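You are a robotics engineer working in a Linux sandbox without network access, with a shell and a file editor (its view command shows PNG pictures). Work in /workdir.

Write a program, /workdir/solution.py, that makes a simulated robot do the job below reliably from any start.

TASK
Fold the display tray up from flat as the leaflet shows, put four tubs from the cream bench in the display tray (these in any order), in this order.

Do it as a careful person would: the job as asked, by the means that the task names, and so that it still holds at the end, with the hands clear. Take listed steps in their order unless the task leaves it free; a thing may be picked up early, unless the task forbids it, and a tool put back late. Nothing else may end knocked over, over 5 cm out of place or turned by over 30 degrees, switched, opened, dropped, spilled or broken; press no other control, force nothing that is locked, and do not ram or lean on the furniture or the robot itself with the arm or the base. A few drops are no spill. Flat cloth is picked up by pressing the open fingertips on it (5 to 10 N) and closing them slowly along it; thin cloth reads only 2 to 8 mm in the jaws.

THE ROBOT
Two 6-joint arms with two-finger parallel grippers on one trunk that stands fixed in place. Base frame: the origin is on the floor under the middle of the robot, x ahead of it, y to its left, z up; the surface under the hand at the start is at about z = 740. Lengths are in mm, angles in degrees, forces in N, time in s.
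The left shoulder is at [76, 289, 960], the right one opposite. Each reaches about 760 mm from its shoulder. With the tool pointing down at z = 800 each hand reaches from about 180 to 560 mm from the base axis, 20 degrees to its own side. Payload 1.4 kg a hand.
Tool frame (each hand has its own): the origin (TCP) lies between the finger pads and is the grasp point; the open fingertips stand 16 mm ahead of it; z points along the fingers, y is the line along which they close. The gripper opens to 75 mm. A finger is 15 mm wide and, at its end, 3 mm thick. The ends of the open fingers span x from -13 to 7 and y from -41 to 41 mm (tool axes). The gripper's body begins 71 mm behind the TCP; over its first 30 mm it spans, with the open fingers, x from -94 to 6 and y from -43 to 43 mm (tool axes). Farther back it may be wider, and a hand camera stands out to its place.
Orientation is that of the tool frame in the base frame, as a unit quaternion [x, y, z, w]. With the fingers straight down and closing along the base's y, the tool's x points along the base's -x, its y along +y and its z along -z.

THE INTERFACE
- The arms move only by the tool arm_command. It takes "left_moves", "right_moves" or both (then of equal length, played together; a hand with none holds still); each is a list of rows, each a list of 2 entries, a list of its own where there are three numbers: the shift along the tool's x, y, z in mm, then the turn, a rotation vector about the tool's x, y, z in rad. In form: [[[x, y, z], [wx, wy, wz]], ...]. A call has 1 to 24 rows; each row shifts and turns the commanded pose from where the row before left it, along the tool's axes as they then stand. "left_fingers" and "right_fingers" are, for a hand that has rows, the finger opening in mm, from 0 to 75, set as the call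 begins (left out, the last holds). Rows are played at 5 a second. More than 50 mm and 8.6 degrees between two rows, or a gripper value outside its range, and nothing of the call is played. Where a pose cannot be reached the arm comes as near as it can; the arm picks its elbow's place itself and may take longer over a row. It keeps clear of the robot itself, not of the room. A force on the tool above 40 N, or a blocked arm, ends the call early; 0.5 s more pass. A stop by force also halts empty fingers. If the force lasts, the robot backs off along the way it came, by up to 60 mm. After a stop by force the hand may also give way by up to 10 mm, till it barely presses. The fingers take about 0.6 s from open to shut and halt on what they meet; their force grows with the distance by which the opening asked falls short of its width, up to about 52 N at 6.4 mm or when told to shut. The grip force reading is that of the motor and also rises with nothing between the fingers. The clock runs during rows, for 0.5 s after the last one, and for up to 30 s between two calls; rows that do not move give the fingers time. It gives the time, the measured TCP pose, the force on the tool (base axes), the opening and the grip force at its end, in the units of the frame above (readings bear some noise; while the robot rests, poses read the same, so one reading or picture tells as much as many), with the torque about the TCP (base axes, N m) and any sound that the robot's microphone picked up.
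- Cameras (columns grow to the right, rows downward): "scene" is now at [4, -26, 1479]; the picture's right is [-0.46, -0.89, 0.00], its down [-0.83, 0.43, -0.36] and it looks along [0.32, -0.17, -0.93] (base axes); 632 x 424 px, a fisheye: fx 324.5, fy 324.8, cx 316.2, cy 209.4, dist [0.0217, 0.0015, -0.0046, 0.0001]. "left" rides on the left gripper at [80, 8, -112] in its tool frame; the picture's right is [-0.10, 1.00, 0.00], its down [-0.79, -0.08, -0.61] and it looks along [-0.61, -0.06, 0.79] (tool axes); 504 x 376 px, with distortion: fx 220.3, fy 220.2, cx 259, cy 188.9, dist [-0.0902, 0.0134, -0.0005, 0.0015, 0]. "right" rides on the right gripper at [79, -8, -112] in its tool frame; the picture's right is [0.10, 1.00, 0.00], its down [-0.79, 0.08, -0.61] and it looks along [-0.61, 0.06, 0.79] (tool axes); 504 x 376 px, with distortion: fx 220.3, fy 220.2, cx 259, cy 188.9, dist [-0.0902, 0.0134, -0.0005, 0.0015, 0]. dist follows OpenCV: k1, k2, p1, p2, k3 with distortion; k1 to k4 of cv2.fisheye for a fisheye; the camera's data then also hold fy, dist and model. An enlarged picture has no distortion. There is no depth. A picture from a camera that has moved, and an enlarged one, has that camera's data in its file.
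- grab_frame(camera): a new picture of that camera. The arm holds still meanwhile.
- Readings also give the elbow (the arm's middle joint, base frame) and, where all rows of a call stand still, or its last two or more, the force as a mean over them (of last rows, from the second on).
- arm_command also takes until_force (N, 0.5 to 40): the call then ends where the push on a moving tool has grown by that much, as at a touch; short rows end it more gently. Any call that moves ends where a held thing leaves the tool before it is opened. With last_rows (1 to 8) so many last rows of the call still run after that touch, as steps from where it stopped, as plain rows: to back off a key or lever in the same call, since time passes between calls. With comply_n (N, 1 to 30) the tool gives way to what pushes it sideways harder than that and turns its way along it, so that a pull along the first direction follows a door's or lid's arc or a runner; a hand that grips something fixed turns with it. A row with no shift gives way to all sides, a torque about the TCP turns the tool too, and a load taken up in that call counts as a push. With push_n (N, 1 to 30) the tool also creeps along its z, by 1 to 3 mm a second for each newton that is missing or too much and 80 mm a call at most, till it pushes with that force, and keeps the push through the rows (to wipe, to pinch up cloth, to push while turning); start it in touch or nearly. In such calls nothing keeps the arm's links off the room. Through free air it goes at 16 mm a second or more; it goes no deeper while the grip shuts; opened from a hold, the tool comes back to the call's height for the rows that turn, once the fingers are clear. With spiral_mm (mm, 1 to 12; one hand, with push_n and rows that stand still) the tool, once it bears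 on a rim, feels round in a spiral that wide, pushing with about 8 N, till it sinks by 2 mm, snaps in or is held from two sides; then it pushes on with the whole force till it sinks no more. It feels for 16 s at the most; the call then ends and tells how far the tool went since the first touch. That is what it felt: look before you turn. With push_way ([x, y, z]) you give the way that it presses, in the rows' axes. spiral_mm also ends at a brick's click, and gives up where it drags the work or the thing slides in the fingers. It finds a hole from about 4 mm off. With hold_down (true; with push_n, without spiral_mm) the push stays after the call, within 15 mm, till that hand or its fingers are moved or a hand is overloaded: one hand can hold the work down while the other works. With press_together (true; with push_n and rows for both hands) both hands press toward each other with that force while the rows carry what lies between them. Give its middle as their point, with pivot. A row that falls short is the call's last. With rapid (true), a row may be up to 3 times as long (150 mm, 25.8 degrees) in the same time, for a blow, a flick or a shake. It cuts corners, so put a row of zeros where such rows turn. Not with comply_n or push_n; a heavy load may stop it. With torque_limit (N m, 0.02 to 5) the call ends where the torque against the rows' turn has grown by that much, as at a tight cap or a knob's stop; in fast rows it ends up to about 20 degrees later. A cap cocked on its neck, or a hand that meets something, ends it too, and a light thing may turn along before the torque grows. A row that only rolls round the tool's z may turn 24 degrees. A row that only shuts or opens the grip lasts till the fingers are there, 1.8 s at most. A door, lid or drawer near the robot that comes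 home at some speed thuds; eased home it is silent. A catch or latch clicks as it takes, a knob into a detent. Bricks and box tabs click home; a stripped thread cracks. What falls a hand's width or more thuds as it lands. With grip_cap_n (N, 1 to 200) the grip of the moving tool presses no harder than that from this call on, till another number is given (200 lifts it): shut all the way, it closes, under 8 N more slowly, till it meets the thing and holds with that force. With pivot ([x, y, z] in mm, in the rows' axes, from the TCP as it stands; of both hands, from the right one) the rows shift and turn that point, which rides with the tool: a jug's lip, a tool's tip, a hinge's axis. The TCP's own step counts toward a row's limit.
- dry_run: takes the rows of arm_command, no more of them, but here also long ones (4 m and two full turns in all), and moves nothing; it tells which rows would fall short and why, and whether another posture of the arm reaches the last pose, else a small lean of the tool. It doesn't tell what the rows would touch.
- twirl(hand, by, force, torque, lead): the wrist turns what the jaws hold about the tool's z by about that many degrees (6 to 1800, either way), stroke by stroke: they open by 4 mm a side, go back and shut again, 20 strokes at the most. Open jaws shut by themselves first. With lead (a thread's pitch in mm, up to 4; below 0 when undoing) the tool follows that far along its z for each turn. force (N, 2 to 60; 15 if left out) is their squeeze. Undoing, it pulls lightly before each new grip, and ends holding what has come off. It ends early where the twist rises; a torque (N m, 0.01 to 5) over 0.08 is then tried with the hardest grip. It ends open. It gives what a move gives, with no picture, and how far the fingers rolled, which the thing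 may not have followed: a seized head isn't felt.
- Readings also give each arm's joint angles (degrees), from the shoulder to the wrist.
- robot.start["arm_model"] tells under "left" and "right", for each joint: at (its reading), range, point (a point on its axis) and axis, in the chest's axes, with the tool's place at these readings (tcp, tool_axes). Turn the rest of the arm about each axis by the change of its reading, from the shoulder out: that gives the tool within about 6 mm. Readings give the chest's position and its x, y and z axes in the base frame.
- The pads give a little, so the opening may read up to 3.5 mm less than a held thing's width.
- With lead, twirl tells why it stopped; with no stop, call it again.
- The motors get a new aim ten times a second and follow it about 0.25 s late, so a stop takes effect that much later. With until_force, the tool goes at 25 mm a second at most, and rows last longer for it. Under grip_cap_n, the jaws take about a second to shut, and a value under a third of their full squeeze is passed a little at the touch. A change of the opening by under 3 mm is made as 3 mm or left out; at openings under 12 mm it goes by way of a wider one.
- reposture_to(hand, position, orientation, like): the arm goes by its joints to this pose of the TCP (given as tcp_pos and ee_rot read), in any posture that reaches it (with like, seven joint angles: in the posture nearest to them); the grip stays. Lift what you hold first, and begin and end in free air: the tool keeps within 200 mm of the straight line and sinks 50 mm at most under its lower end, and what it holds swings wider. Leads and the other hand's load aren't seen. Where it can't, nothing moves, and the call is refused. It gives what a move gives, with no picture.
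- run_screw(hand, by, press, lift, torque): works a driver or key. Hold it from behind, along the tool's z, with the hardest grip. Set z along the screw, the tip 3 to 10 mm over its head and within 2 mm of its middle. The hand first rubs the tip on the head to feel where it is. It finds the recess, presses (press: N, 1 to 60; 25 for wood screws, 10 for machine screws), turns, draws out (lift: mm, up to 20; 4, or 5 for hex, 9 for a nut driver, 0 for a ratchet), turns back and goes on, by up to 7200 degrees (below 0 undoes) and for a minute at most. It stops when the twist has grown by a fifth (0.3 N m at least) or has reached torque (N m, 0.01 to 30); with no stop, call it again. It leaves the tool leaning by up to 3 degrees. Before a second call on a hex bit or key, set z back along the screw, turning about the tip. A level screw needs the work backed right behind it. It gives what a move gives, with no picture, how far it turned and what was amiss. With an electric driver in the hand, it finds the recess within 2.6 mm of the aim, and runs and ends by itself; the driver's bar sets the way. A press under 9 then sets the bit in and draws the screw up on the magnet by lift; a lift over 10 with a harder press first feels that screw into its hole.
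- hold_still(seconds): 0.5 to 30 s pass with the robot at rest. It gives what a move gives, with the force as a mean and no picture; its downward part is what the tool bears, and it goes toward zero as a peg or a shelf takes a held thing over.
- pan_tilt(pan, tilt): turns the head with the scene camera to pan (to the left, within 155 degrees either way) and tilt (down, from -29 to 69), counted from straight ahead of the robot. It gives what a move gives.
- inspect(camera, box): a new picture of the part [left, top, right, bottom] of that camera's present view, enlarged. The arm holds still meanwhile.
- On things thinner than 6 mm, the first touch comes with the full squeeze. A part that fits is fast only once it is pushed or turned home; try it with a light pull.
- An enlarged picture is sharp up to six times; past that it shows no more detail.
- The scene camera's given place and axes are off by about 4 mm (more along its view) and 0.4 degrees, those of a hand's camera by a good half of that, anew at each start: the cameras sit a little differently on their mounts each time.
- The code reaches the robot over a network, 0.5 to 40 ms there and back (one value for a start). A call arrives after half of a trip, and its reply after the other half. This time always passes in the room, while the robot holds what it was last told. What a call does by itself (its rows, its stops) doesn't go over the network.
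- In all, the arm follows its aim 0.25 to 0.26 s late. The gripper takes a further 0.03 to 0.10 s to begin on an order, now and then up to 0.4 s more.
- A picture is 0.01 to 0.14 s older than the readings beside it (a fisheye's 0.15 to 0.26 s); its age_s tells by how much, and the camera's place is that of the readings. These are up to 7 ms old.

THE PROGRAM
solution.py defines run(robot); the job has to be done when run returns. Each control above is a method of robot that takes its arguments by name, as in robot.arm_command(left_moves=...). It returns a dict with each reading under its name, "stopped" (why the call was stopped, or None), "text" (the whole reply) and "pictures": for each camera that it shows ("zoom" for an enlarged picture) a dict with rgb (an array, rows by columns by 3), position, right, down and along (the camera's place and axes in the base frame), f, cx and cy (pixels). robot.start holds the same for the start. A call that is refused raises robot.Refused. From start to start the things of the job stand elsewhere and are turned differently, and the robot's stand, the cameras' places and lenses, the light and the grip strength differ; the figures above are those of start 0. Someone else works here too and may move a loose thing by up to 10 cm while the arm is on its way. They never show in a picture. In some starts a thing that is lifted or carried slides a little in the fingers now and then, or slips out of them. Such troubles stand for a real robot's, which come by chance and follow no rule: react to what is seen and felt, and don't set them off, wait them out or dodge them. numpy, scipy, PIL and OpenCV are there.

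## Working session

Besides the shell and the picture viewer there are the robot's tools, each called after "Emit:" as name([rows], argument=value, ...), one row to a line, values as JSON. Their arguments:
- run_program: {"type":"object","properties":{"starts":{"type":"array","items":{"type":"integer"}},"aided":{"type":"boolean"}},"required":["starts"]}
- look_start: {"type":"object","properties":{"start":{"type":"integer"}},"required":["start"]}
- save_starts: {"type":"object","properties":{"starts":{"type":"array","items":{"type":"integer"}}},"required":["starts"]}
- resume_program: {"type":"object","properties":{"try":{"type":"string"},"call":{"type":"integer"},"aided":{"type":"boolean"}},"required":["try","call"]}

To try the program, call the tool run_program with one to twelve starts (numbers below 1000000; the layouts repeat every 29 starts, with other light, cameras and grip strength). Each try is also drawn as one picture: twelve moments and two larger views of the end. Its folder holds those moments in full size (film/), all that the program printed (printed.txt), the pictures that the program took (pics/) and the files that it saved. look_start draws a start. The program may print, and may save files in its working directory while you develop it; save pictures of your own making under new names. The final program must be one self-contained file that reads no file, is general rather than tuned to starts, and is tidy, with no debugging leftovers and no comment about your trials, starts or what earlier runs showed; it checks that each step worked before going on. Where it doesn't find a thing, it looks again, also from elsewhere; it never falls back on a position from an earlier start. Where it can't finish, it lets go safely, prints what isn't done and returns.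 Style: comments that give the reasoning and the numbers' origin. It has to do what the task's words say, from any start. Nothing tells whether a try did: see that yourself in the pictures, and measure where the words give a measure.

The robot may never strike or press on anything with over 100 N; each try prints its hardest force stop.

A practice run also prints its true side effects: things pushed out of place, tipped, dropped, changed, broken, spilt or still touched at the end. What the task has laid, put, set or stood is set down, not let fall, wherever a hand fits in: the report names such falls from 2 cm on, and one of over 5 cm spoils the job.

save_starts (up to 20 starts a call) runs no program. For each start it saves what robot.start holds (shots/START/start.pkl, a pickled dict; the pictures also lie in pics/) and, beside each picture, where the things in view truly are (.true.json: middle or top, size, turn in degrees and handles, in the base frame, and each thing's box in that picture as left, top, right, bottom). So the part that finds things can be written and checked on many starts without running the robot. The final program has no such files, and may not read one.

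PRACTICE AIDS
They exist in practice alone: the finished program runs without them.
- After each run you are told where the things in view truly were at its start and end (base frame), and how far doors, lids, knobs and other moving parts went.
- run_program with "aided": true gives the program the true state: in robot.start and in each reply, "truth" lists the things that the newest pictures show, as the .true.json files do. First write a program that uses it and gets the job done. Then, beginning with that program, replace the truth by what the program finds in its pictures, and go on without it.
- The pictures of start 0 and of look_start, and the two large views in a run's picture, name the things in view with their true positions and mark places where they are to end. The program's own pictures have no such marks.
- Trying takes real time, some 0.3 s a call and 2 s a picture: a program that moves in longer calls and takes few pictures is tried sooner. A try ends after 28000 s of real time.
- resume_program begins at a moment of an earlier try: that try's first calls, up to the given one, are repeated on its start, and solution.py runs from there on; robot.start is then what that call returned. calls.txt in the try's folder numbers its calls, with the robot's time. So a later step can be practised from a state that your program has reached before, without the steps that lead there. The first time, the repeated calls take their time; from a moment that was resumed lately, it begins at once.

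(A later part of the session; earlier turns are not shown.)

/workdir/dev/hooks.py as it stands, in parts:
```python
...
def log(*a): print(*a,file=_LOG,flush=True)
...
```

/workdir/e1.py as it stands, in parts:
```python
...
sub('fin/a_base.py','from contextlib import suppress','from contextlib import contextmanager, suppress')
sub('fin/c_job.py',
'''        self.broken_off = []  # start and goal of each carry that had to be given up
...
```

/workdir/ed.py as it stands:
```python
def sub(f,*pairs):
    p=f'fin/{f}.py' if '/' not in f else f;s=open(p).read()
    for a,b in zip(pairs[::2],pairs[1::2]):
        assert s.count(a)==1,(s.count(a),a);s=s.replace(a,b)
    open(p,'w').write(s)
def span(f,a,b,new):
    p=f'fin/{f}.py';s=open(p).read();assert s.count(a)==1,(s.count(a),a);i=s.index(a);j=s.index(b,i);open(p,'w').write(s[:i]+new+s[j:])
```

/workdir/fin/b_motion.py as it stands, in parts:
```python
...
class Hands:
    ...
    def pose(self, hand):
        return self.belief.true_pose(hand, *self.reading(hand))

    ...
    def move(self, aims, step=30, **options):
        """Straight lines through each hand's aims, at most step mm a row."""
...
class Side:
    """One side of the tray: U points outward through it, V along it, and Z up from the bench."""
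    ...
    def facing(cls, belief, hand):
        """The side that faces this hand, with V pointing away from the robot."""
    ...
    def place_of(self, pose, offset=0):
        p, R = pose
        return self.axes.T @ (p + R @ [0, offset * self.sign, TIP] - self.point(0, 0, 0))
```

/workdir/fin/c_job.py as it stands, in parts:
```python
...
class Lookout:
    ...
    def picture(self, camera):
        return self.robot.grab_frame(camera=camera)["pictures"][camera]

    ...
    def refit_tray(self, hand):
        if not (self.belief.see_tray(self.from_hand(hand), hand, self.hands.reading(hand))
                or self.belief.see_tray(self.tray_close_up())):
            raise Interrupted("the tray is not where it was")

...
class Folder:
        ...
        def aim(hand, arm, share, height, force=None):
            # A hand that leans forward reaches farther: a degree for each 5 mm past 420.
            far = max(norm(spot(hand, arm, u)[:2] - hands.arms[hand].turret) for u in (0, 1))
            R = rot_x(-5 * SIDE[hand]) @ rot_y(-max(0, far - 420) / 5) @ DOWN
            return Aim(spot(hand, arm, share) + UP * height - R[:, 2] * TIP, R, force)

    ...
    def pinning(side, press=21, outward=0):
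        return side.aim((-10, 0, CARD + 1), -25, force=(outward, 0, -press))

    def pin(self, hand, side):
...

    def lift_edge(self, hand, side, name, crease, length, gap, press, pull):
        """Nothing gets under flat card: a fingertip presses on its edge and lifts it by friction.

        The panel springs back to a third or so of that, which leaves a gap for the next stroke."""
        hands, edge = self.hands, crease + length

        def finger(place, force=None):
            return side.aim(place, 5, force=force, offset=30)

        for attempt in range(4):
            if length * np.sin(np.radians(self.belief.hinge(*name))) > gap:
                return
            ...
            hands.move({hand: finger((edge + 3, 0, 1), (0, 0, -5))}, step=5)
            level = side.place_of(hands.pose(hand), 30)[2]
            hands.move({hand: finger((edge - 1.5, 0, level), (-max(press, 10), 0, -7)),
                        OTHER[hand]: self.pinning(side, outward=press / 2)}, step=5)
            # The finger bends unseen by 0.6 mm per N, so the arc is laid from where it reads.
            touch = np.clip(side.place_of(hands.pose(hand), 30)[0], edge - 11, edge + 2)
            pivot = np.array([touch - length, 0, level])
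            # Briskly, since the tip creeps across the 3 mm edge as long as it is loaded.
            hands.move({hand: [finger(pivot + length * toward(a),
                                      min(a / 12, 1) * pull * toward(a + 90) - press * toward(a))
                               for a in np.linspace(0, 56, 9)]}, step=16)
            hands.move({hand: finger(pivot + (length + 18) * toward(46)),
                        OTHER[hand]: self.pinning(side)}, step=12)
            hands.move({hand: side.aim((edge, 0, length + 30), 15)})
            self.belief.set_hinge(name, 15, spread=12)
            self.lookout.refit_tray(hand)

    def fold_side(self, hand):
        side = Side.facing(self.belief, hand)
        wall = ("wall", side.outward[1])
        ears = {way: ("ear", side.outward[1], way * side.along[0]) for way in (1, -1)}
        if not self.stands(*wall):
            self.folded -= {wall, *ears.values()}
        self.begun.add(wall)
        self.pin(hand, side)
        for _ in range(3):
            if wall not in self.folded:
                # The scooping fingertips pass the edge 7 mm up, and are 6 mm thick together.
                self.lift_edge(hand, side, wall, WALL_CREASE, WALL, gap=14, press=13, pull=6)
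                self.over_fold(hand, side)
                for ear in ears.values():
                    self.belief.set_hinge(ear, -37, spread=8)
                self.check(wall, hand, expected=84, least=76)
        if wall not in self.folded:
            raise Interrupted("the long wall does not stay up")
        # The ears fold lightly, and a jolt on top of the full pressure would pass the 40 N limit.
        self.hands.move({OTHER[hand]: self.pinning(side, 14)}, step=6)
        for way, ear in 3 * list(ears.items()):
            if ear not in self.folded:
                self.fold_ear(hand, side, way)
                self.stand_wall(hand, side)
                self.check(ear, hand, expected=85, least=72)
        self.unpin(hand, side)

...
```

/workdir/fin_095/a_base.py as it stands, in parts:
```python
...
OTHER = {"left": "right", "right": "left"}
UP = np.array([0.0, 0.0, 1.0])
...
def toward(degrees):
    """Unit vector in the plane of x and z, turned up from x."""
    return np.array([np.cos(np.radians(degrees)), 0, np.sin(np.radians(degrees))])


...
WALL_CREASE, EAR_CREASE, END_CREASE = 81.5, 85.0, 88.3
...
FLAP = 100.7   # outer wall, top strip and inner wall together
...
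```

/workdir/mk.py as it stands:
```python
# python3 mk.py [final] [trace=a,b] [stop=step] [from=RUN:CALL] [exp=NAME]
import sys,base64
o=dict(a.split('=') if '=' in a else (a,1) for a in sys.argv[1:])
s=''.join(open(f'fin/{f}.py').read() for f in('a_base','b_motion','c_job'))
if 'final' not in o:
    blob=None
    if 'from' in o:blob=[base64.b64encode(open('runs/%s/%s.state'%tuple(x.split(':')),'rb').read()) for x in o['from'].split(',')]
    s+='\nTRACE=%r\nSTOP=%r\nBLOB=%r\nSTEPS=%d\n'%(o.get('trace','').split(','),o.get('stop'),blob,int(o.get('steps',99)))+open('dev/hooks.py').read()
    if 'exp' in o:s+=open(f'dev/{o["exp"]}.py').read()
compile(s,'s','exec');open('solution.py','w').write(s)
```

Emit:
resume_program(try="094_start40015", call=274, aided=true)

```text
start 40015: the program ran to its end; ended at 631 s after 194 calls; force stops 0; side effects: tub tray is still touched; picture: runs/099_start40015/film.png
truly, at the start (base frame, mm): display tray middle [403.0, 10.0, 741.0], turned -101.0 degrees; tub middle [495.0, 258.0, 780.0], turned -127.0 degrees; display tray inside top [407.0, 9.0, 743.0], turned -101.0 degrees; tub middle [494.0, -277.0, 780.0], turned -63.0 degrees; tub middle [329.0, 260.0, 780.0], turned -120.0 degrees; tub middle [326.0, -283.0, 780.0], turned -83.0 degrees; display tray left front ear middle [325.0, 150.0, 741.0], turned to 0.0 degrees (shut 90.0, open 0.0); display tray right front ear middle [277.0, -88.0, 741.0], turned to 0.0 degrees (shut 90.0, open 0.0); display tray right outer wall middle [381.0, -100.0, 741.0], turned to 0.0 degrees (shut 90.0, open 0.0); display tray right wall top middle [375.0, -127.0, 741.0], turned to 0.0 degrees (shut 90.0, open 0.0); display tray right inner wall middle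 [370.0, -153.0, 741.0], turned to 0.0 degrees (shut 90.0, open 0.0); display tray front wall middle [299.0, 31.0, 741.0], turned to 0.0 degrees (shut 90.0, open 0.0); display tray left outer wall middle [425.0, 120.0, 741.0], turned to 0.0 degrees (shut 90.0, open 0.0); display tray left wall top middle [431.0, 147.0, 741.0], turned to 0.0 degrees (shut 90.0, open 0.0); display tray left inner wall middle [436.0, 173.0, 741.0], turned to 0.0 degrees (shut 90.0, open 0.0); display tray right back ear middle [481.0, -130.0, 741.0], turned to 0.0 degrees (shut 90.0, open 0.0)
truly, at the end (base frame, mm): display tray middle [441.0, -12.0, 741.0], turned -89.0 degrees; tub middle [343.0, 355.0, 780.0], turned -101.0 degrees; display tray inside top [445.0, -12.0, 743.0], turned -89.0 degrees; tub middle [479.0, 353.0, 780.0], turned -112.0 degrees; display tray left inner wall middle [438.0, 155.0, 742.0], turned to -0.1 degrees (shut 90.0, open 0.0); display tray left wall top middle [438.0, 128.0, 742.0], turned to -0.2 degrees (shut 90.0, open 0.0); display tray right inner wall middle [443.0, -93.0, 766.0], turned to 88.0 degrees (shut 90.0, open 0.0); display tray right outer wall middle [444.0, -100.0, 766.0], turned to 89.4 degrees (shut 90.0, open 0.0); display tray right wall top middle [443.0, -97.0, 789.0], turned to 91.2 degrees (shut 90.0, open 0.0); display tray back wall middle [524.0, -10.0, 766.0], turned to 88.3 degrees (shut 90.0, open 0.0); display tray left outer wall middle [439.0, 101.0, 742.0], turned to 0.3 degrees (shut 90.0, open 0.0); display tray right front ear middle [398.0, -98.0, 765.0], turned to 89.6 degrees (shut 90.0, open 0.0); display tray front wall middle [359.0, -14.0, 766.0], turned to 88.7 degrees (shut 90.0, open 0.0); display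 tray left front ear middle [394.0, 77.0, 765.0], turned to 81.7 degrees (shut 90.0, open 0.0); display tray left back ear middle [485.0, 78.0, 765.0], turned to 83.6 degrees (shut 90.0, open 0.0); leaflet middle [765.0, -36.0, 873.0], turned -76.0 degrees
truly, parts that move: display tray left front ear turns from 90 (shut) to 0 (open) degrees: 0 at the start, -76.7 to 161.6 on the way, 81.7 at the end; display tray right front ear turns from 90 (shut) to 0 (open) degrees: 0 at the start, -77.9 to 161.1 on the way, 89.6 at the end; display tray right outer wall turns from 90 (shut) to 0 (open) degrees: 0 at the start, 0 to 92.4 on the way, 89.4 at the end; display tray right wall top turns from 90 (shut) to 0 (open) degrees: 0 at the start, 0 to 99.8 on the way, 91.2 at the end; display tray right inner wall turns from 90 (shut) to 0 (open) degrees: 0 at the start, 0 to 110.5 on the way, 88 at the end; display tray front wall turns from 90 (shut) to 0 (open) degrees: 0 at the start, -0.1 to 161 on the way, 88.7 at the end; display tray left outer wall turns from 90 (shut) to 0 (open) degrees: 0 at the start, 0 to 10.1 on the way, 0.3 at the end; display tray left wall top turns from 90 (shut) to 0 (open) degrees: 0 at the start, -0.2 to 9.8 on the way, -0.2 at the end
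```

```bash
cd /workdir; grep -E "^EXP" runs/099_start40015/log.txt | sort -s -k2,2n | cut -c1-170
```

```text
EXP 0 {} level 1.7 touch 184.1 [182.   -0.3  28. ] grip 2.7 ['liw=5', 'low=8', 'lwt=6']
EXP 0 {} level 2.0 touch 183.6 [181.   -0.8  29.9] grip 2.8 ['liw=6', 'low=9', 'lwt=7']
EXP 0 {} level 1.8 touch 183.6 [181.1  -0.4  29. ] grip 2.3 ['liw=6', 'low=9', 'lwt=6']
EXP 1 {'lean': 10} level 2.0 touch 184.5 [181.8   0.1  28.5] grip 2.8 ['liw=6', 'low=8', 'lwt=7']
EXP 1 {'lean': 10} level 2.1 touch 184.3 [180.7  -1.6  30.9] grip 2.9 ['liw=7', 'low=9', 'lwt=8']
EXP 1 {'lean': 10} level 2.1 touch 183.6 [180.8  -0.6  29. ] grip 2.8 ['liw=6', 'low=9', 'lwt=7']
EXP 2 {'lean': 15} level 1.8 touch 184.8 [182.1  -1.4  28. ] grip 3.1 ['liw=6', 'low=8', 'lwt=6']
EXP 2 {'lean': 15} level 2.3 touch 184.0 [181.4  -0.9  29.4] grip 2.3 ['liw=6', 'low=8', 'lwt=7']
EXP 2 {'lean': 15} level 1.9 touch 183.9 [181.4   0.3  28.8] grip 2.5 ['liw=6', 'low=8', 'lwt=6']
EXP 3 {'press': 10} level 2.0 touch 184.1 [179.4  -0.7  30.3] grip 4.5 ['liw=9', 'low=6', 'lwt=10']
EXP 3 {'press': 10} level 1.7 touch 183.8 [179.4  -1.3  29.1] grip 4.3 ['liw=8', 'low=7', 'lwt=9']
EXP 3 {'press': 10} level 1.5 touch 183.6 [179.1  -2.2  28.3] grip 4.0 ['liw=8', 'low=6', 'lwt=9']
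EXP 4 {'pull': 1} level 1.9 touch 184.0 [181.8  -1.4  29.6] grip 2.6 ['liw=6', 'low=9', 'lwt=6']
EXP 4 {'pull': 1} level 1.9 touch 183.6 [181.8  -0.6  28.2] grip 3.0 ['liw=5', 'low=8', 'lwt=6']
EXP 4 {'pull': 1} level 2.0 touch 183.5 [181.   -0.7  29. ] grip 2.4 ['liw=6', 'low=9', 'lwt=7']
EXP 5 {'v': 25} level 2.1 touch 186.1 [184.4  24.2  28. ] grip 3.2 ['liw=6', 'low=8', 'lwt=6']
EXP 5 {'v': 25} level 1.8 touch 185.7 [184.2  25.4  28.2] grip 3.4 ['liw=6', 'low=8', 'lwt=7']
EXP 5 {'v': 25} level 2.2 touch 185.6 [183.8  23.3  30.6] grip 2.8 ['liw=6', 'low=9', 'lwt=7']
EXP 6 {'v': -25} level 1.7 touch 187.3 [184.7 -25.8  29.3] grip 2.0 ['liw=6', 'low=9', 'lwt=7']
EXP 6 {'v': -25} level 1.8 touch 186.5 [183.9 -25.4  29.4] grip 2.6 ['liw=6', 'low=9', 'lwt=7']
EXP 6 {'v': -25} level 1.8 touch 186.3 [184.  -26.5  29.1] grip 2.6 ['liw=6', 'low=8', 'lwt=6']
EXP 7 {'down': 12} level 2.3 touch 189.4 [182.5  -0.5  29.4] grip 1.8 ['liw=5', 'low=10', 'lwt=6']
EXP 7 {'down': 12} level 1.8 touch 184.6 [180.4  -1.3  32. ] grip 2.0 ['liw=6', 'low=10', 'lwt=7']
EXP 7 {'down': 12} level 1.7 touch 188.4 [181.1  -0.5  29.4] grip 2.5 ['liw=6', 'low=9', 'lwt=7']
EXP 8 {'keep': 4} level 1.7 touch 184.0 [181.6   0.1  27.5] grip 3.0 ['liw=6', 'low=8', 'lwt=7']
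EXP 8 {'keep': 4} level 1.9 touch 183.7 [180.7  -2.1  29.2] grip 2.7 ['liw=6', 'low=9', 'lwt=7']
EXP 8 {'keep': 4} level 2.1 touch 183.3 [180.3  -2.8  29.6] grip 2.4 ['liw=6', 'low=9', 'lwt=7']
EXP 9 {'lean': 10, 'press': 10, 'keep': 4} level 2.3 touch 184.4 [179.5  -3.   31.1] grip 4.4 ['liw=9', 'low=6', 'lwt=10']
EXP 9 {'lean': 10, 'press': 10, 'keep': 4} level 1.8 touch 184.2 [179.   -3.2  29.1] grip 4.5 ['liw=9', 'low=6', 'lwt=10']
EXP 9 {'lean': 10, 'press': 10, 'keep': 4} level 2.4 touch 183.9 [178.7  -2.   30.9] grip 3.6 ['liw=8', 'low=7', 'lwt=9']
```

```bash
cd /workdir && cat > dev/edge.py <<'E'
def experiment(job):
    F=job.folder;hands=job.hands;hand='left' if F.firm&{('outer',1),('outer',-1)} else 'right'
    side=Side.facing(job.belief,hand);F.pin(hand,side)
    crease,length=END_CREASE,FLAP;edge=crease+length
    V=[dict(),dict(lean=15),dict(press=8),dict(pre=6),dict(v=43),dict(keep=4),dict(lean=-3),dict(step=36)]
    for rep in range(2):
      for i,v in enumerate(V):
        lean=v.get('lean',5);press=v.get('press',6);pull=v.get('pull',2.5);dv=v.get('v',0);down=v.get('down',7);keep=v.get('keep',0);edge=crease+length+(3 if dv else 0)
        def finger(place,force=None):return side.aim(np.add(place,(0,dv,0)),lean,force=force,offset=30)
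        try:
            if lean<0:lean=0
            hands.move({hand:[finger((edge+5,0,40)),finger((edge+5,0,12))]},fingers={hand:60})
            hands.move({hand:finger((edge+3,0,1),(0,0,-5))},step=5)
            level=side.place_of(hands.pose(hand),30)[2]
            hands.move({hand:finger((edge-1.5,0,level),(-v.get('pre',10),0,-down)),OTHER[hand]:F.pinning(side,outward=press/2)},step=5)
            T0=side.place_of(hands.pose(hand),30)
            touch=np.clip(T0[0],edge-11,edge+2);pivot=np.array([touch-length,0,level])
            hands.move({hand:[finger(pivot+length*toward(a),min(a/12,1)*pull*toward(a+90)-press*toward(a)-(keep*UP if a==0 else 0)) for a in ((0,7,14,20) if 'step' not in v else (0,10,20))]},step=v.get('step',16))
            P=side.place_of(hands.pose(hand),30);g=hands.reply[hand+'_grip_force']
            job.lookout.picture(hand)
            A={t['name'][13:]:t['now'] for t in job.hands.robot.truth if 'now' in t and abs(t['now'])<60}
            a=np.cumsum([next((x for k,x in A.items() if n in k),np.nan) for n in('outer','top','inner')]);z=np.sin(np.radians(a))@[48,6.8,46+(3 if dv else 0)]
            log('EXP',i,v,'level %.1f touch %.1f %.1f'%(level,touch,T0[2]),P,'grip',g,a,'slide %.1f'%(P[2]-level-z))
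            hands.move({hand:finger((edge+12,0,P[2]+5)),OTHER[hand]:F.pinning(side)},step=12)
        except Interrupted as e:log('EXP',i,v,e)
      job.lookout.refit_tray(hand)
E
python3 mk.py from=094_start40015:217,094_start40015:274 exp=edge
```

```text
(no output)
```

Emit:
resume_program(try="094_start40015", call=274, aided=true)

```text
start 40015: the program ran to its end; ended at 540 s after 108 calls; force stops 0; side effects: tub tray is still touched; picture: runs/100_start40015/film.png
truly, at the start (base frame, mm): display tray middle [403.0, 10.0, 741.0], turned -101.0 degrees; tub middle [495.0, 258.0, 780.0], turned -127.0 degrees; display tray inside top [407.0, 9.0, 743.0], turned -101.0 degrees; tub middle [494.0, -277.0, 780.0], turned -63.0 degrees; tub middle [329.0, 260.0, 780.0], turned -120.0 degrees; tub middle [326.0, -283.0, 780.0], turned -83.0 degrees; display tray left front ear middle [325.0, 150.0, 741.0], turned to 0.0 degrees (shut 90.0, open 0.0); display tray right front ear middle [277.0, -88.0, 741.0], turned to 0.0 degrees (shut 90.0, open 0.0); display tray right outer wall middle [381.0, -100.0, 741.0], turned to 0.0 degrees (shut 90.0, open 0.0); display tray right wall top middle [375.0, -127.0, 741.0], turned to 0.0 degrees (shut 90.0, open 0.0); display tray right inner wall middle [370.0, -153.0, 741.0], turned to 0.0 degrees (shut 90.0, open 0.0); display tray front wall middle [299.0, 31.0, 741.0], turned to 0.0 degrees (shut 90.0, open 0.0); display tray left outer wall middle [425.0, 120.0, 741.0], turned to 0.0 degrees (shut 90.0, open 0.0); display tray left wall top middle [431.0, 147.0, 741.0], turned to 0.0 degrees (shut 90.0, open 0.0); display tray left inner wall middle [436.0, 173.0, 741.0],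 turned to 0.0 degrees (shut 90.0, open 0.0); display tray right back ear middle [481.0, -130.0, 741.0], turned to 0.0 degrees (shut 90.0, open 0.0)
truly, at the end (base frame, mm): display tray middle [441.0, -11.0, 741.0], turned -89.0 degrees; tub middle [343.0, 355.0, 780.0], turned -101.0 degrees; display tray inside top [445.0, -11.0, 743.0], turned -89.0 degrees; tub middle [479.0, 353.0, 780.0], turned -112.0 degrees; display tray left inner wall middle [439.0, 155.0, 743.0], turned to 0.6 degrees (shut 90.0, open 0.0); display tray left wall top middle [439.0, 128.0, 742.0], turned to 0.4 degrees (shut 90.0, open 0.0); display tray right inner wall middle [443.0, -93.0, 766.0], turned to 87.9 degrees (shut 90.0, open 0.0); display tray right outer wall middle [443.0, -100.0, 766.0], turned to 89.4 degrees (shut 90.0, open 0.0); display tray right wall top middle [443.0, -97.0, 789.0], turned to 91.3 degrees (shut 90.0, open 0.0); display tray back wall middle [524.0, -10.0, 766.0], turned to 88.1 degrees (shut 90.0, open 0.0); display tray left outer wall middle [440.0, 101.0, 742.0], turned to 0.5 degrees (shut 90.0, open 0.0); display tray right front ear middle [397.0, -97.0, 765.0], turned to 89.6 degrees (shut 90.0, open 0.0); display tray front wall middle [359.0, -13.0, 766.0], turned to 88.4 degrees (shut 90.0, open 0.0); display tray left back ear middle [486.0, 78.0, 766.0], turned to 83.7 degrees (shut 90.0, open 0.0); display tray left front ear middle [394.0, 78.0, 765.0], turned to 81.8 degrees (shut 90.0, open 0.0); leaflet middle [765.0, -36.0, 873.0], turned -76.0 degrees
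truly, parts that move: display tray left front ear turns from 90 (shut) to 0 (open) degrees: 0 at the start, 0 to 81.9 on the way, 81.8 at the end; display tray right front ear turns from 90 (shut) to 0 (open) degrees: 0 at the start, 0 to 89.6 on the way, 89.6 at the end; display tray right outer wall turns from 90 (shut) to 0 (open) degrees: 0 at the start, 0 to 89.4 on the way, 89.4 at the end; display tray right wall top turns from 90 (shut) to 0 (open) degrees: 0 at the start, 0 to 91.4 on the way, 91.3 at the end; display tray right inner wall turns from 90 (shut) to 0 (open) degrees: 0 at the start, 0 to 87.9 on the way, 87.9 at the end; display tray front wall turns from 90 (shut) to 0 (open) degrees: 0 at the start, 0 to 88.4 on the way, 88.4 at the end; display tray left outer wall turns from 90 (shut) to 0 (open) degrees: 0 at the start, -0.1 to 12.8 on the way, 0.5 at the end; display tray left wall top turns from 90 (shut) to 0 (open) degrees: 0 at the start, -0.4 to 10.7 on the way, 0.4 at the end
```

Emit:
resume_program(try="094_start40015", call=217, aided=true)

```text
start 40015: the program ran to its end; ended at 463 s after 108 calls; force stops 0; side effects: tub tray is still touched; picture: runs/101_start40015/film.png
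truly, at the start (base frame, mm): display tray middle [403.0, 10.0, 741.0], turned -101.0 degrees; tub middle [495.0, 258.0, 780.0], turned -127.0 degrees; display tray inside top [407.0, 9.0, 743.0], turned -101.0 degrees; tub middle [494.0, -277.0, 780.0], turned -63.0 degrees; tub middle [329.0, 260.0, 780.0], turned -120.0 degrees; tub middle [326.0, -283.0, 780.0], turned -83.0 degrees; display tray left front ear middle [325.0, 150.0, 741.0], turned to 0.0 degrees (shut 90.0, open 0.0); display tray right front ear middle [277.0, -88.0, 741.0], turned to 0.0 degrees (shut 90.0, open 0.0); display tray right outer wall middle [381.0, -100.0, 741.0], turned to 0.0 degrees (shut 90.0, open 0.0); display tray right wall top middle [375.0, -127.0, 741.0], turned to 0.0 degrees (shut 90.0, open 0.0); display tray right inner wall middle [370.0, -153.0, 741.0], turned to 0.0 degrees (shut 90.0, open 0.0); display tray front wall middle [299.0, 31.0, 741.0], turned to 0.0 degrees (shut 90.0, open 0.0); display tray left outer wall middle [425.0, 120.0, 741.0], turned to 0.0 degrees (shut 90.0, open 0.0); display tray left wall top middle [431.0, 147.0, 741.0], turned to 0.0 degrees (shut 90.0, open 0.0); display tray left inner wall middle [436.0, 173.0, 741.0], turned to 0.0 degrees (shut 90.0, open 0.0); display tray right back ear middle [481.0, -130.0, 741.0], turned to 0.0 degrees (shut 90.0, open 0.0)
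truly, at the end (base frame, mm): display tray middle [440.0, -10.0, 741.0], turned -89.0 degrees; display tray inside top [444.0, -10.0, 743.0], turned -89.0 degrees; tub middle [466.0, -365.0, 780.0], turned -74.0 degrees; tub middle [334.0, -363.0, 780.0], turned -99.0 degrees; display tray right inner wall middle [442.0, -177.0, 742.0], turned to 0.1 degrees (shut 90.0, open 0.0); display tray right wall top middle [441.0, -150.0, 742.0], turned to 0.2 degrees (shut 90.0, open 0.0); display tray right outer wall middle [441.0, -123.0, 742.0], turned to 0.2 degrees (shut 90.0, open 0.0); display tray back wall middle [524.0, -9.0, 766.0], turned to 84.4 degrees (shut 90.0, open 0.0); display tray left back ear middle [487.0, 79.0, 768.0], turned to 83.7 degrees (shut 90.0, open 0.0); display tray left front ear middle [392.0, 79.0, 768.0], turned to 81.8 degrees (shut 90.0, open 0.0); display tray front wall middle [356.0, -11.0, 766.0], turned to 84.2 degrees (shut 90.0, open 0.0); display tray left outer wall middle [439.0, 102.0, 742.0], turned to 0.8 degrees (shut 90.0, open 0.0); display tray right front ear middle [393.0, -101.0, 768.0], turned to 82.1 degrees (shut 90.0, open 0.0); display tray right back ear middle [489.0, -100.0, 768.0], turned to 81.7 degrees (shut 90.0, open 0.0); display tray left wall top middle [439.0, 130.0, 742.0], turned to -0.0 degrees (shut 90.0, open 0.0); display tray left inner wall middle [439.0, 157.0, 743.0], turned to -0.0 degrees (shut 90.0, open 0.0)
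truly, parts that move: display tray left front ear turns from 90 (shut) to 0 (open) degrees: 0 at the start, -76.7 to 161.6 on the way, 81.8 at the end; display tray right front ear turns from 90 (shut) to 0 (open) degrees: 0 at the start, -77.9 to 161.1 on the way, 82.1 at the end; display tray right outer wall turns from 90 (shut) to 0 (open) degrees: 0 at the start, -0.1 to 12.2 on the way, 0.2 at the end; display tray right wall top turns from 90 (shut) to 0 (open) degrees: 0 at the start, -0.3 to 10.4 on the way, 0.2 at the end; display tray right inner wall turns from 90 (shut) to 0 (open) degrees: 0 at the start, -0.2 to 9.6 on the way, 0.1 at the end; display tray front wall turns from 90 (shut) to 0 (open) degrees: 0 at the start, -0.1 to 161 on the way, 84.2 at the end; display tray left outer wall turns from 90 (shut) to 0 (open) degrees: 0 at the start, 0 to 0.8 on the way, 0.8 at the end; display tray left wall top turns from 90 (shut) to 0 (open) degrees: 0 at the start, 0 to 0 on the way, -0 at the end
```

```bash
cd /workdir; for r in 100 101; do echo $r; grep -E "^EXP" runs/${r}_start40015/log.txt | sort -s -k2,2n | cut -c1-170; done
```

```text
100
EXP 0 {} level 1.4 touch 184.0 2.2 [178.6  -0.3  36.8] grip 3.2 [11.  19.9 27.9] slide 2.4
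EXP 0 {} level 1.7 touch 183.5 2.4 [178.    0.6  38. ] grip 2.5 [11.6 20.6 28.6] slide 2.2
EXP 1 {'lean': 15} level 1.8 touch 184.4 3.0 [162.5  -2.   40.3] grip 0.0 [ 0.2 -0.1 -0.1] slide 38.5
EXP 1 {'lean': 15} level 2.0 touch 184.2 2.9 [172.5  -0.7  39.6] grip 0.2 [ 0.3  0.1 -0.1] slide 37.4
EXP 2 {'press': 8} level 1.7 touch 183.5 2.1 [177.4  -0.5  37.9] grip 3.3 [10.4 20.4 29.5] slide 2.5
EXP 2 {'press': 8} level 1.9 touch 183.6 2.8 [176.2   0.2  40.1] grip 2.6 [11.3 22.  31.7] slide 2.0
EXP 3 {'pre': 6} level 2.0 touch 187.7 2.1 [178.7  -0.7  38.5] grip 2.2 [12.1 20.8 28.5] slide 2.1
EXP 3 {'pre': 6} level 1.8 touch 188.3 1.9 [178.4  -1.3  38.5] grip 2.0 [12.1 20.9 28.7] slide 2.1
EXP 4 {'v': 43} level 2.2 touch 185.9 2.8 [178.8  41.7  41.9] grip 2.7 [12.5 22.6 31.8] slide 0.9
EXP 4 {'v': 43} level 2.2 touch 185.7 2.6 [179.7  43.6  40.4] grip 2.5 [11.2 21.  29.9] slide 2.0
EXP 5 {'keep': 4} level 1.9 touch 183.4 2.2 [178.3   0.3  38. ] grip 2.1 [11.4 20.5 28.6] slide 2.2
EXP 5 {'keep': 4} level 1.9 touch 183.1 2.5 [177.1  -0.1  39.6] grip 2.1 [12.7 22.3 30.8] slide 1.1
EXP 6 {'lean': -3} level 3.1 touch 183.5 4.2 [157.8   2.5  38.6] grip 0.0 [0.6 1.9 3.2] slide 32.2
EXP 6 {'lean': -3} level 3.6 touch 183.2 4.4 [158.6   1.3  39.3] grip 0.0 [0.7 2.  3.4] slide 32.1
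EXP 7 {'step': 36} level 1.9 touch 184.6 2.2 [177.2  -0.3  38.4] grip 2.7 [12.8 22.6 31.3] slide -0.7
EXP 7 {'step': 36} level 2.0 touch 183.1 2.5 [176.1  -0.3  38.3] grip 2.3 [12.6 23.  32.3] slide -1.4
101
EXP 0 {} level 0.3 touch 183.8 0.6 [178.2  -0.1  32.7] grip 2.9 [10.7 19.9 28.2] slide -0.5
EXP 0 {} level 0.0 touch 189.0 -0.2 [180.   -1.8  32.9] grip 2.1 [11.2 18.9 25.6] slide 1.4
EXP 1 {'lean': 15} level 0.9 touch 184.2 1.5 [179.3  -0.7  33.9] grip 2.9 [10.3 19.1 27. ] slide 1.4
EXP 1 {'lean': 15} level -0.2 touch 184.8 0.2 [172.5  -2.3  34.2] grip 0.1 [ 0.1  0.  -0.1] slide 34.4
EXP 2 {'press': 8} level 0.6 touch 186.2 1.0 [178.3   0.9  33.7] grip 2.5 [ 9.6 18.9 27.3] slide 1.9
EXP 2 {'press': 8} level -0.1 touch 184.1 0.1 [177.7  -0.3  34. ] grip 3.8 [ 9.2 19.6 29.2] slide 1.7
EXP 3 {'pre': 6} level 0.5 touch 191.0 0.7 [179.3  -1.8  35.6] grip 2.2 [11.6 19.9 27.2] slide 2.1
EXP 3 {'pre': 6} level -0.2 touch 191.0 -0.3 [179.6  -1.1  33.2] grip 2.4 [11.1 19.1 26.2] slide 1.6
EXP 4 {'v': 43} level 0.9 touch 186.0 1.2 [179.8  41.8  35.7] grip 3.7 [ 8.6 18.9 28.4] slide 2.1
EXP 4 {'v': 43} level 0.2 touch 189.5 0.4 [180.8  41.1  34.9] grip 3.0 [10.1 19.  27. ] slide 1.8
EXP 5 {'keep': 4} level 0.6 touch 185.5 0.6 [178.9   0.5  35. ] grip 2.6 [11.3 20.2 28.1] slide 1.1
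EXP 5 {'keep': 4} level -0.4 touch 184.3 0.0 [178.3  -2.4  36.4] grip 3.0 [12.2 21.3 29.4] slide 1.7
EXP 6 {'lean': -3} level 2.4 touch 183.9 2.2 [159.5   1.4  34.4] grip 0.1 [0.7 2.  3.4] slide 28.5
EXP 6 {'lean': -3} level 2.0 touch 183.4 2.1 [157.7   1.5  34.3] grip 0.1 [0.7 1.9 3.2] slide 28.9
EXP 7 {'step': 36} level 0.3 touch 185.4 0.6 [178.2  -2.5  33.8] grip 2.5 [11.4 21.1 29.8] slide -1.2
EXP 7 {'step': 36} level -0.1 touch 185.5 0.3 [177.9  -1.7  34. ] grip 2.6 [12.2 21.5 29.8] slide -1.4
```

```bash
cd /workdir && python3 - <<'E'
from ed import *
sub('dev/edge.py',"V=[dict(),dict(lean=15),dict(press=8),dict(pre=6),dict(v=43),dict(keep=4),dict(lean=-3),dict(step=36)]","V=[dict(A=(0,7,14,20)),dict(A=(0,10,20)),dict(A=(10,20)),dict(A=(0,20)),dict(A=(0,10,20),keep=4),dict(A=(0,10,20),press=8),dict(A=(0,10,20),lean=8),dict(A=(0,7,14,20),step=16)]",
"((0,7,14,20) if 'step' not in v else (0,10,20))]},step=v.get('step',16))","v['A']]},step=v.get('step',40))",
"range(2)","range(3)")
E
python3 mk.py from=095_start40032:260 exp=edge
```

```text
(no output)
```

Emit:
resume_program(try="095_start40032", call=260, aided=true)

```text
start 40032: the program ran to its end; ended at 600 s after 158 calls; force stops 0; side effects: tub tray is still touched; picture: runs/102_start40032/film.png
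truly, at the start (base frame, mm): display tray middle [518.0, 43.0, 741.0], turned 71.0 degrees; tub middle [495.0, -245.0, 780.0], turned -111.0 degrees; display tray inside top [514.0, 44.0, 743.0], turned 71.0 degrees; tub middle [591.0, -223.0, 780.0], turned -115.0 degrees; tub middle [418.0, 356.0, 780.0], turned -115.0 degrees; tub middle [535.0, 342.0, 780.0], turned -84.0 degrees; display tray right back ear middle [458.0, 191.0, 741.0], turned to 0.0 degrees (shut 90.0, open 0.0); display tray back wall middle [418.0, 76.0, 741.0], turned to 0.0 degrees (shut 90.0, open 0.0); display tray left back ear middle [380.0, -39.0, 741.0], turned to 0.0 degrees (shut 90.0, open 0.0); display tray right outer wall middle [554.0, 149.0, 741.0], turned to 0.0 degrees (shut 90.0, open 0.0); display tray right wall top middle [562.0, 175.0, 741.0], turned to 0.0 degrees (shut 90.0, open 0.0); display tray right inner wall middle [571.0, 201.0, 741.0], turned to 0.0 degrees (shut 90.0, open 0.0); display tray left inner wall middle [465.0, -115.0, 741.0], turned to 0.0 degrees (shut 90.0, open 0.0); display tray left wall top middle [473.0, -90.0, 741.0], turned to 0.0 degrees (shut 90.0, open 0.0); display tray left outer wall middle [482.0, -64.0, 741.0], turned to 0.0 degrees (shut 90.0, open 0.0); display tray right front ear middle [655.0, 125.0, 741.0], turned to 0.0 degrees (shut 90.0, open 0.0)
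truly, at the end (base frame, mm): display tray middle [483.0, -7.0, 741.0], turned 91.0 degrees; display tray inside top [479.0, -7.0, 743.0], turned 91.0 degrees; tub middle [418.0, -413.0, 780.0], turned -137.0 degrees; tub middle [418.0, 356.0, 780.0], turned -115.0 degrees; tub middle [535.0, 342.0, 780.0], turned -84.0 degrees; display tray right inner wall middle [480.0, 160.0, 742.0], turned to -0.2 degrees (shut 90.0, open 0.0); display tray left inner wall middle [485.0, -88.0, 766.0], turned to 88.7 degrees (shut 90.0, open 0.0); display tray right wall top middle [480.0, 133.0, 742.0], turned to -0.4 degrees (shut 90.0, open 0.0); display tray left outer wall middle [485.0, -95.0, 766.0], turned to 89.4 degrees (shut 90.0, open 0.0); display tray left wall top middle [485.0, -92.0, 789.0], turned to 90.4 degrees (shut 90.0, open 0.0); display tray front wall middle [565.0, -5.0, 766.0], turned to 88.6 degrees (shut 90.0, open 0.0); display tray left back ear middle [439.0, -93.0, 765.0], turned to 89.6 degrees (shut 90.0, open 0.0); display tray right outer wall middle [481.0, 106.0, 742.0], turned to 0.6 degrees (shut 90.0, open 0.0); display tray back wall middle [401.0, -8.0, 766.0], turned to 88.6 degrees (shut 90.0, open 0.0); display tray right back ear middle [436.0, 82.0, 765.0], turned to 82.3 degrees (shut 90.0, open 0.0); display tray right front ear middle [527.0, 80.0, 765.0], turned to 88.3 degrees (shut 90.0, open 0.0)
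truly, parts that move: display tray right back ear turns from 90 (shut) to 0 (open) degrees: 0 at the start, 0 to 82.7 on the way, 82.3 at the end; display tray back wall turns from 90 (shut) to 0 (open) degrees: 0 at the start, 0 to 88.6 on the way, 88.6 at the end; display tray left back ear turns from 90 (shut) to 0 (open) degrees: 0 at the start, 0 to 105.5 on the way, 89.6 at the end; display tray right outer wall turns from 90 (shut) to 0 (open) degrees: 0 at the start, 0 to 13 on the way, 0.6 at the end; display tray right wall top turns from 90 (shut) to 0 (open) degrees: 0 at the start, -0.5 to 11.7 on the way, -0.4 at the end; display tray right inner wall turns from 90 (shut) to 0 (open) degrees: 0 at the start, -0.4 to 10.7 on the way, -0.2 at the end; display tray left inner wall turns from 90 (shut) to 0 (open) degrees: 0 at the start, 0 to 111.2 on the way, 88.7 at the end; display tray left wall top turns from 90 (shut) to 0 (open) degrees: 0 at the start, 0 to 99.3 on the way, 90.4 at the end
```

```bash
cd /workdir; grep -E "^EXP" runs/102_start40032/log.txt | sort -s -k2,2n | cut -c1-170
```

```text
EXP 0 {'A': (0, 7, 14, 20)} level 2.4 touch 183.7 3.3 [177.8  -3.9  39.3] grip 3.4 [11.1 20.9 29.7] slide 2.4
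EXP 0 {'A': (0, 7, 14, 20)} level 2.6 touch 183.2 3.3 [176.9  -4.4  39.6] grip 3.4 [11.7 21.7 30.7] slide 1.2
EXP 0 {'A': (0, 7, 14, 20)} level 2.3 touch 182.6 2.8 [176.1  -6.3  39.4] grip 3.5 [11.1 21.7 31.3] slide 1.4
EXP 1 {'A': (0, 10, 20)} level 2.4 touch 183.9 3.1 [178.6  -3.5  38. ] grip 2.4 [11. 20. 28.] slide 2.5
EXP 1 {'A': (0, 10, 20)} level 2.5 touch 183.2 3.1 [176.   -5.5  40.6] grip 2.8 [12.6 22.9 32.2] slide 0.5
EXP 1 {'A': (0, 10, 20)} level 2.3 touch 182.4 3.0 [176.2  -5.9  39.5] grip 3.2 [11.8 22.2 31.6] slide 0.7
EXP 2 {'A': (10, 20)} level 2.7 touch 183.6 3.0 [177.9  -3.7  39.2] grip 2.6 [11.5 20.8 29.1] slide 2.1
EXP 2 {'A': (10, 20)} level 2.3 touch 183.2 3.0 [176.9  -4.9  38.2] grip 2.6 [11.1 20.9 29.7] slide 1.4
EXP 2 {'A': (10, 20)} level 2.3 touch 182.5 3.1 [176.   -6.3  40. ] grip 2.8 [11.9 22.1 31.3] slide 1.3
EXP 3 {'A': (0, 20)} level 2.6 touch 183.6 3.1 [177.5  -4.1  39.3] grip 2.5 [11.4 21.2 30. ] slide 1.8
EXP 3 {'A': (0, 20)} level 2.3 touch 182.7 3.2 [177.1  -4.8  38.6] grip 3.3 [11.4 21.1 29.8] slide 1.5
EXP 3 {'A': (0, 20)} level 2.2 touch 182.5 2.6 [176.   -6.3  39.3] grip 2.8 [12.1 22.3 31.4] slide 0.5
EXP 4 {'A': (0, 10, 20), 'keep': 4} level 2.6 touch 183.7 3.1 [178.1  -4.4  39.3] grip 2.5 [11.9 21.5 30. ] slide 1.3
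EXP 4 {'A': (0, 10, 20), 'keep': 4} level 2.6 touch 182.6 3.2 [176.1  -6.   38.9] grip 2.1 [12.8 22.8 31.7] slide -1.1
EXP 4 {'A': (0, 10, 20), 'keep': 4} level 2.6 touch 181.8 2.9 [174.7  -6.4  39.6] grip 2.4 [13.  23.8 33.5] slide -2.0
EXP 5 {'A': (0, 10, 20), 'press': 8} level 2.7 touch 183.6 3.3 [176.9  -4.5  39. ] grip 3.2 [10.3 21.1 30.9] slide 1.7
EXP 5 {'A': (0, 10, 20), 'press': 8} level 2.6 touch 182.5 2.9 [175.6  -6.2  40. ] grip 3.6 [11.  21.9 31.8] slide 1.5
EXP 5 {'A': (0, 10, 20), 'press': 8} level 2.2 touch 182.7 2.7 [175.1  -7.2  39.4] grip 3.6 [ 9.8 21.5 32.2] slide 2.0
EXP 6 {'A': (0, 10, 20), 'lean': 8} level 2.7 touch 183.5 3.3 [177.3  -5.   39.2] grip 2.7 [11.6 21.7 30.8] slide 0.8
EXP 6 {'A': (0, 10, 20), 'lean': 8} level 2.6 touch 182.5 3.8 [175.7  -6.3  39.2] grip 3.0 [11.4 22.2 32. ] slide 0.2
EXP 6 {'A': (0, 10, 20), 'lean': 8} level 2.7 touch 182.5 3.2 [176.   -7.5  39.3] grip 3.2 [10.8 21.4 31. ] slide 1.5
EXP 7 {'A': (0, 7, 14, 20), 'step': 16} level 2.8 touch 183.6 3.3 [178.1  -4.8  38.9] grip 2.4 [11.5 20.7 28.9] slide 1.9
EXP 7 {'A': (0, 7, 14, 20), 'step': 16} level 2.3 touch 182.4 3.3 [175.9  -5.9  38.7] grip 2.3 [12.8 22.7 31.5] slide -0.9
EXP 7 {'A': (0, 7, 14, 20), 'step': 16} level 2.4 touch 182.1 3.1 [175.6  -7.1  39.8] grip 3.5 [10.9 22.  32.1] slide 1.4
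```

```bash
cd /workdir && grep -n "lift_edge(" fin/c_job.py && python3 - <<'E'
from ed import *
sub('fin/c_job.py','''    def lift_edge(self, hand, side, name, crease, length, gap, press, pull):''','''    def lift_edge(self, hand, side, name, crease, length, gap, press, pull, stride):''',
'''        The panel springs back to a third or so of that, which leaves a gap for the next stroke."""''',
'''        It rises by stride degrees a row to 56, and springs back to a third or so of that, which
        leaves a gap for the next stroke."""''',
'''            hands.move({hand: [finger(pivot + length * toward(a),
                                      min(a / 12, 1) * pull * toward(a + 90) - press * toward(a))
                               for a in np.linspace(0, 56, 9)]}, step=16)
''','''            arc = [finger(pivot + length * toward(a),
                          np.interp(a, (0, 7, 12), (-4, 1.5, pull)) * toward(a + 90) - press * toward(a))
                   for a in range(0, 57, stride)]
            hands.move({hand: arc}, step=36)
''')
E
grep -n "lift_edge(" -B1 -A1 fin/c_job.py
```

```text
577:    def lift_edge(self, hand, side, name, crease, length, gap, press, pull):
621:                self.lift_edge(hand, side, wall, WALL_CREASE, WALL, gap=14, press=13, pull=6)
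730:                self.lift_edge(hand, side, ("outer", end), END_CREASE, FLAP, gap=9, press=6, pull=2.5)
576-
577:    def lift_edge(self, hand, side, name, crease, length, gap, press, pull, stride):
578-        """Nothing gets under flat card: a fingertip presses on its edge and lifts it by friction.
--
622-                # The scooping fingertips pass the edge 7 mm up, and are 6 mm thick together.
623:                self.lift_edge(hand, side, wall, WALL_CREASE, WALL, gap=14, press=13, pull=6)
624-                self.over_fold(hand, side)
--
731-            if self.belief.hinge("top", end) < 25:
732:                self.lift_edge(hand, side, ("outer", end), END_CREASE, FLAP, gap=9, press=6, pull=2.5)
733-                self.raise_end(hand, side)
```

```bash
cd /workdir && python3 - <<'E'
from ed import *
sub('fin/c_job.py','''gap, press, pull, stride):''','''gap, press, pull):''',
'''        It rises by stride degrees a row to 56, and springs back to a third or so of that, which
        leaves a gap for the next stroke."""''',
'''        The panel springs back to a third or so of that, which leaves a gap for the next stroke."""''',
'''            arc = [finger(pivot + length * toward(a),
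                          np.interp(a, (0, 7, 12), (-4, 1.5, pull)) * toward(a + 90) - press * toward(a))
                   for a in range(0, 57, stride)]
            hands.move({hand: arc}, step=36)
''','''            arc = [finger(pivot + length * toward(a), (pull if a else -4) * toward(a + 90) - press * toward(a))
                   for a in range(0, 57, 14)]
            hands.move({hand: arc}, step=36)
''')
sub('fin/c_job.py','''            arc = [finger(pivot + length * toward(a), (pull if a else -4) * toward(a + 90) - press * toward(a))
                   for a in range(0, 57, 14)]
''','''            arc = [finger(pivot + length * toward(a), lift * toward(a + 90) - press * toward(a))
                   for a, lift in zip(range(0, 57, 14), [-4] + [pull] * 4)]
''')
E
awk 'length>110' fin/*.py; python3 mk.py
```

```text
(no output)
```

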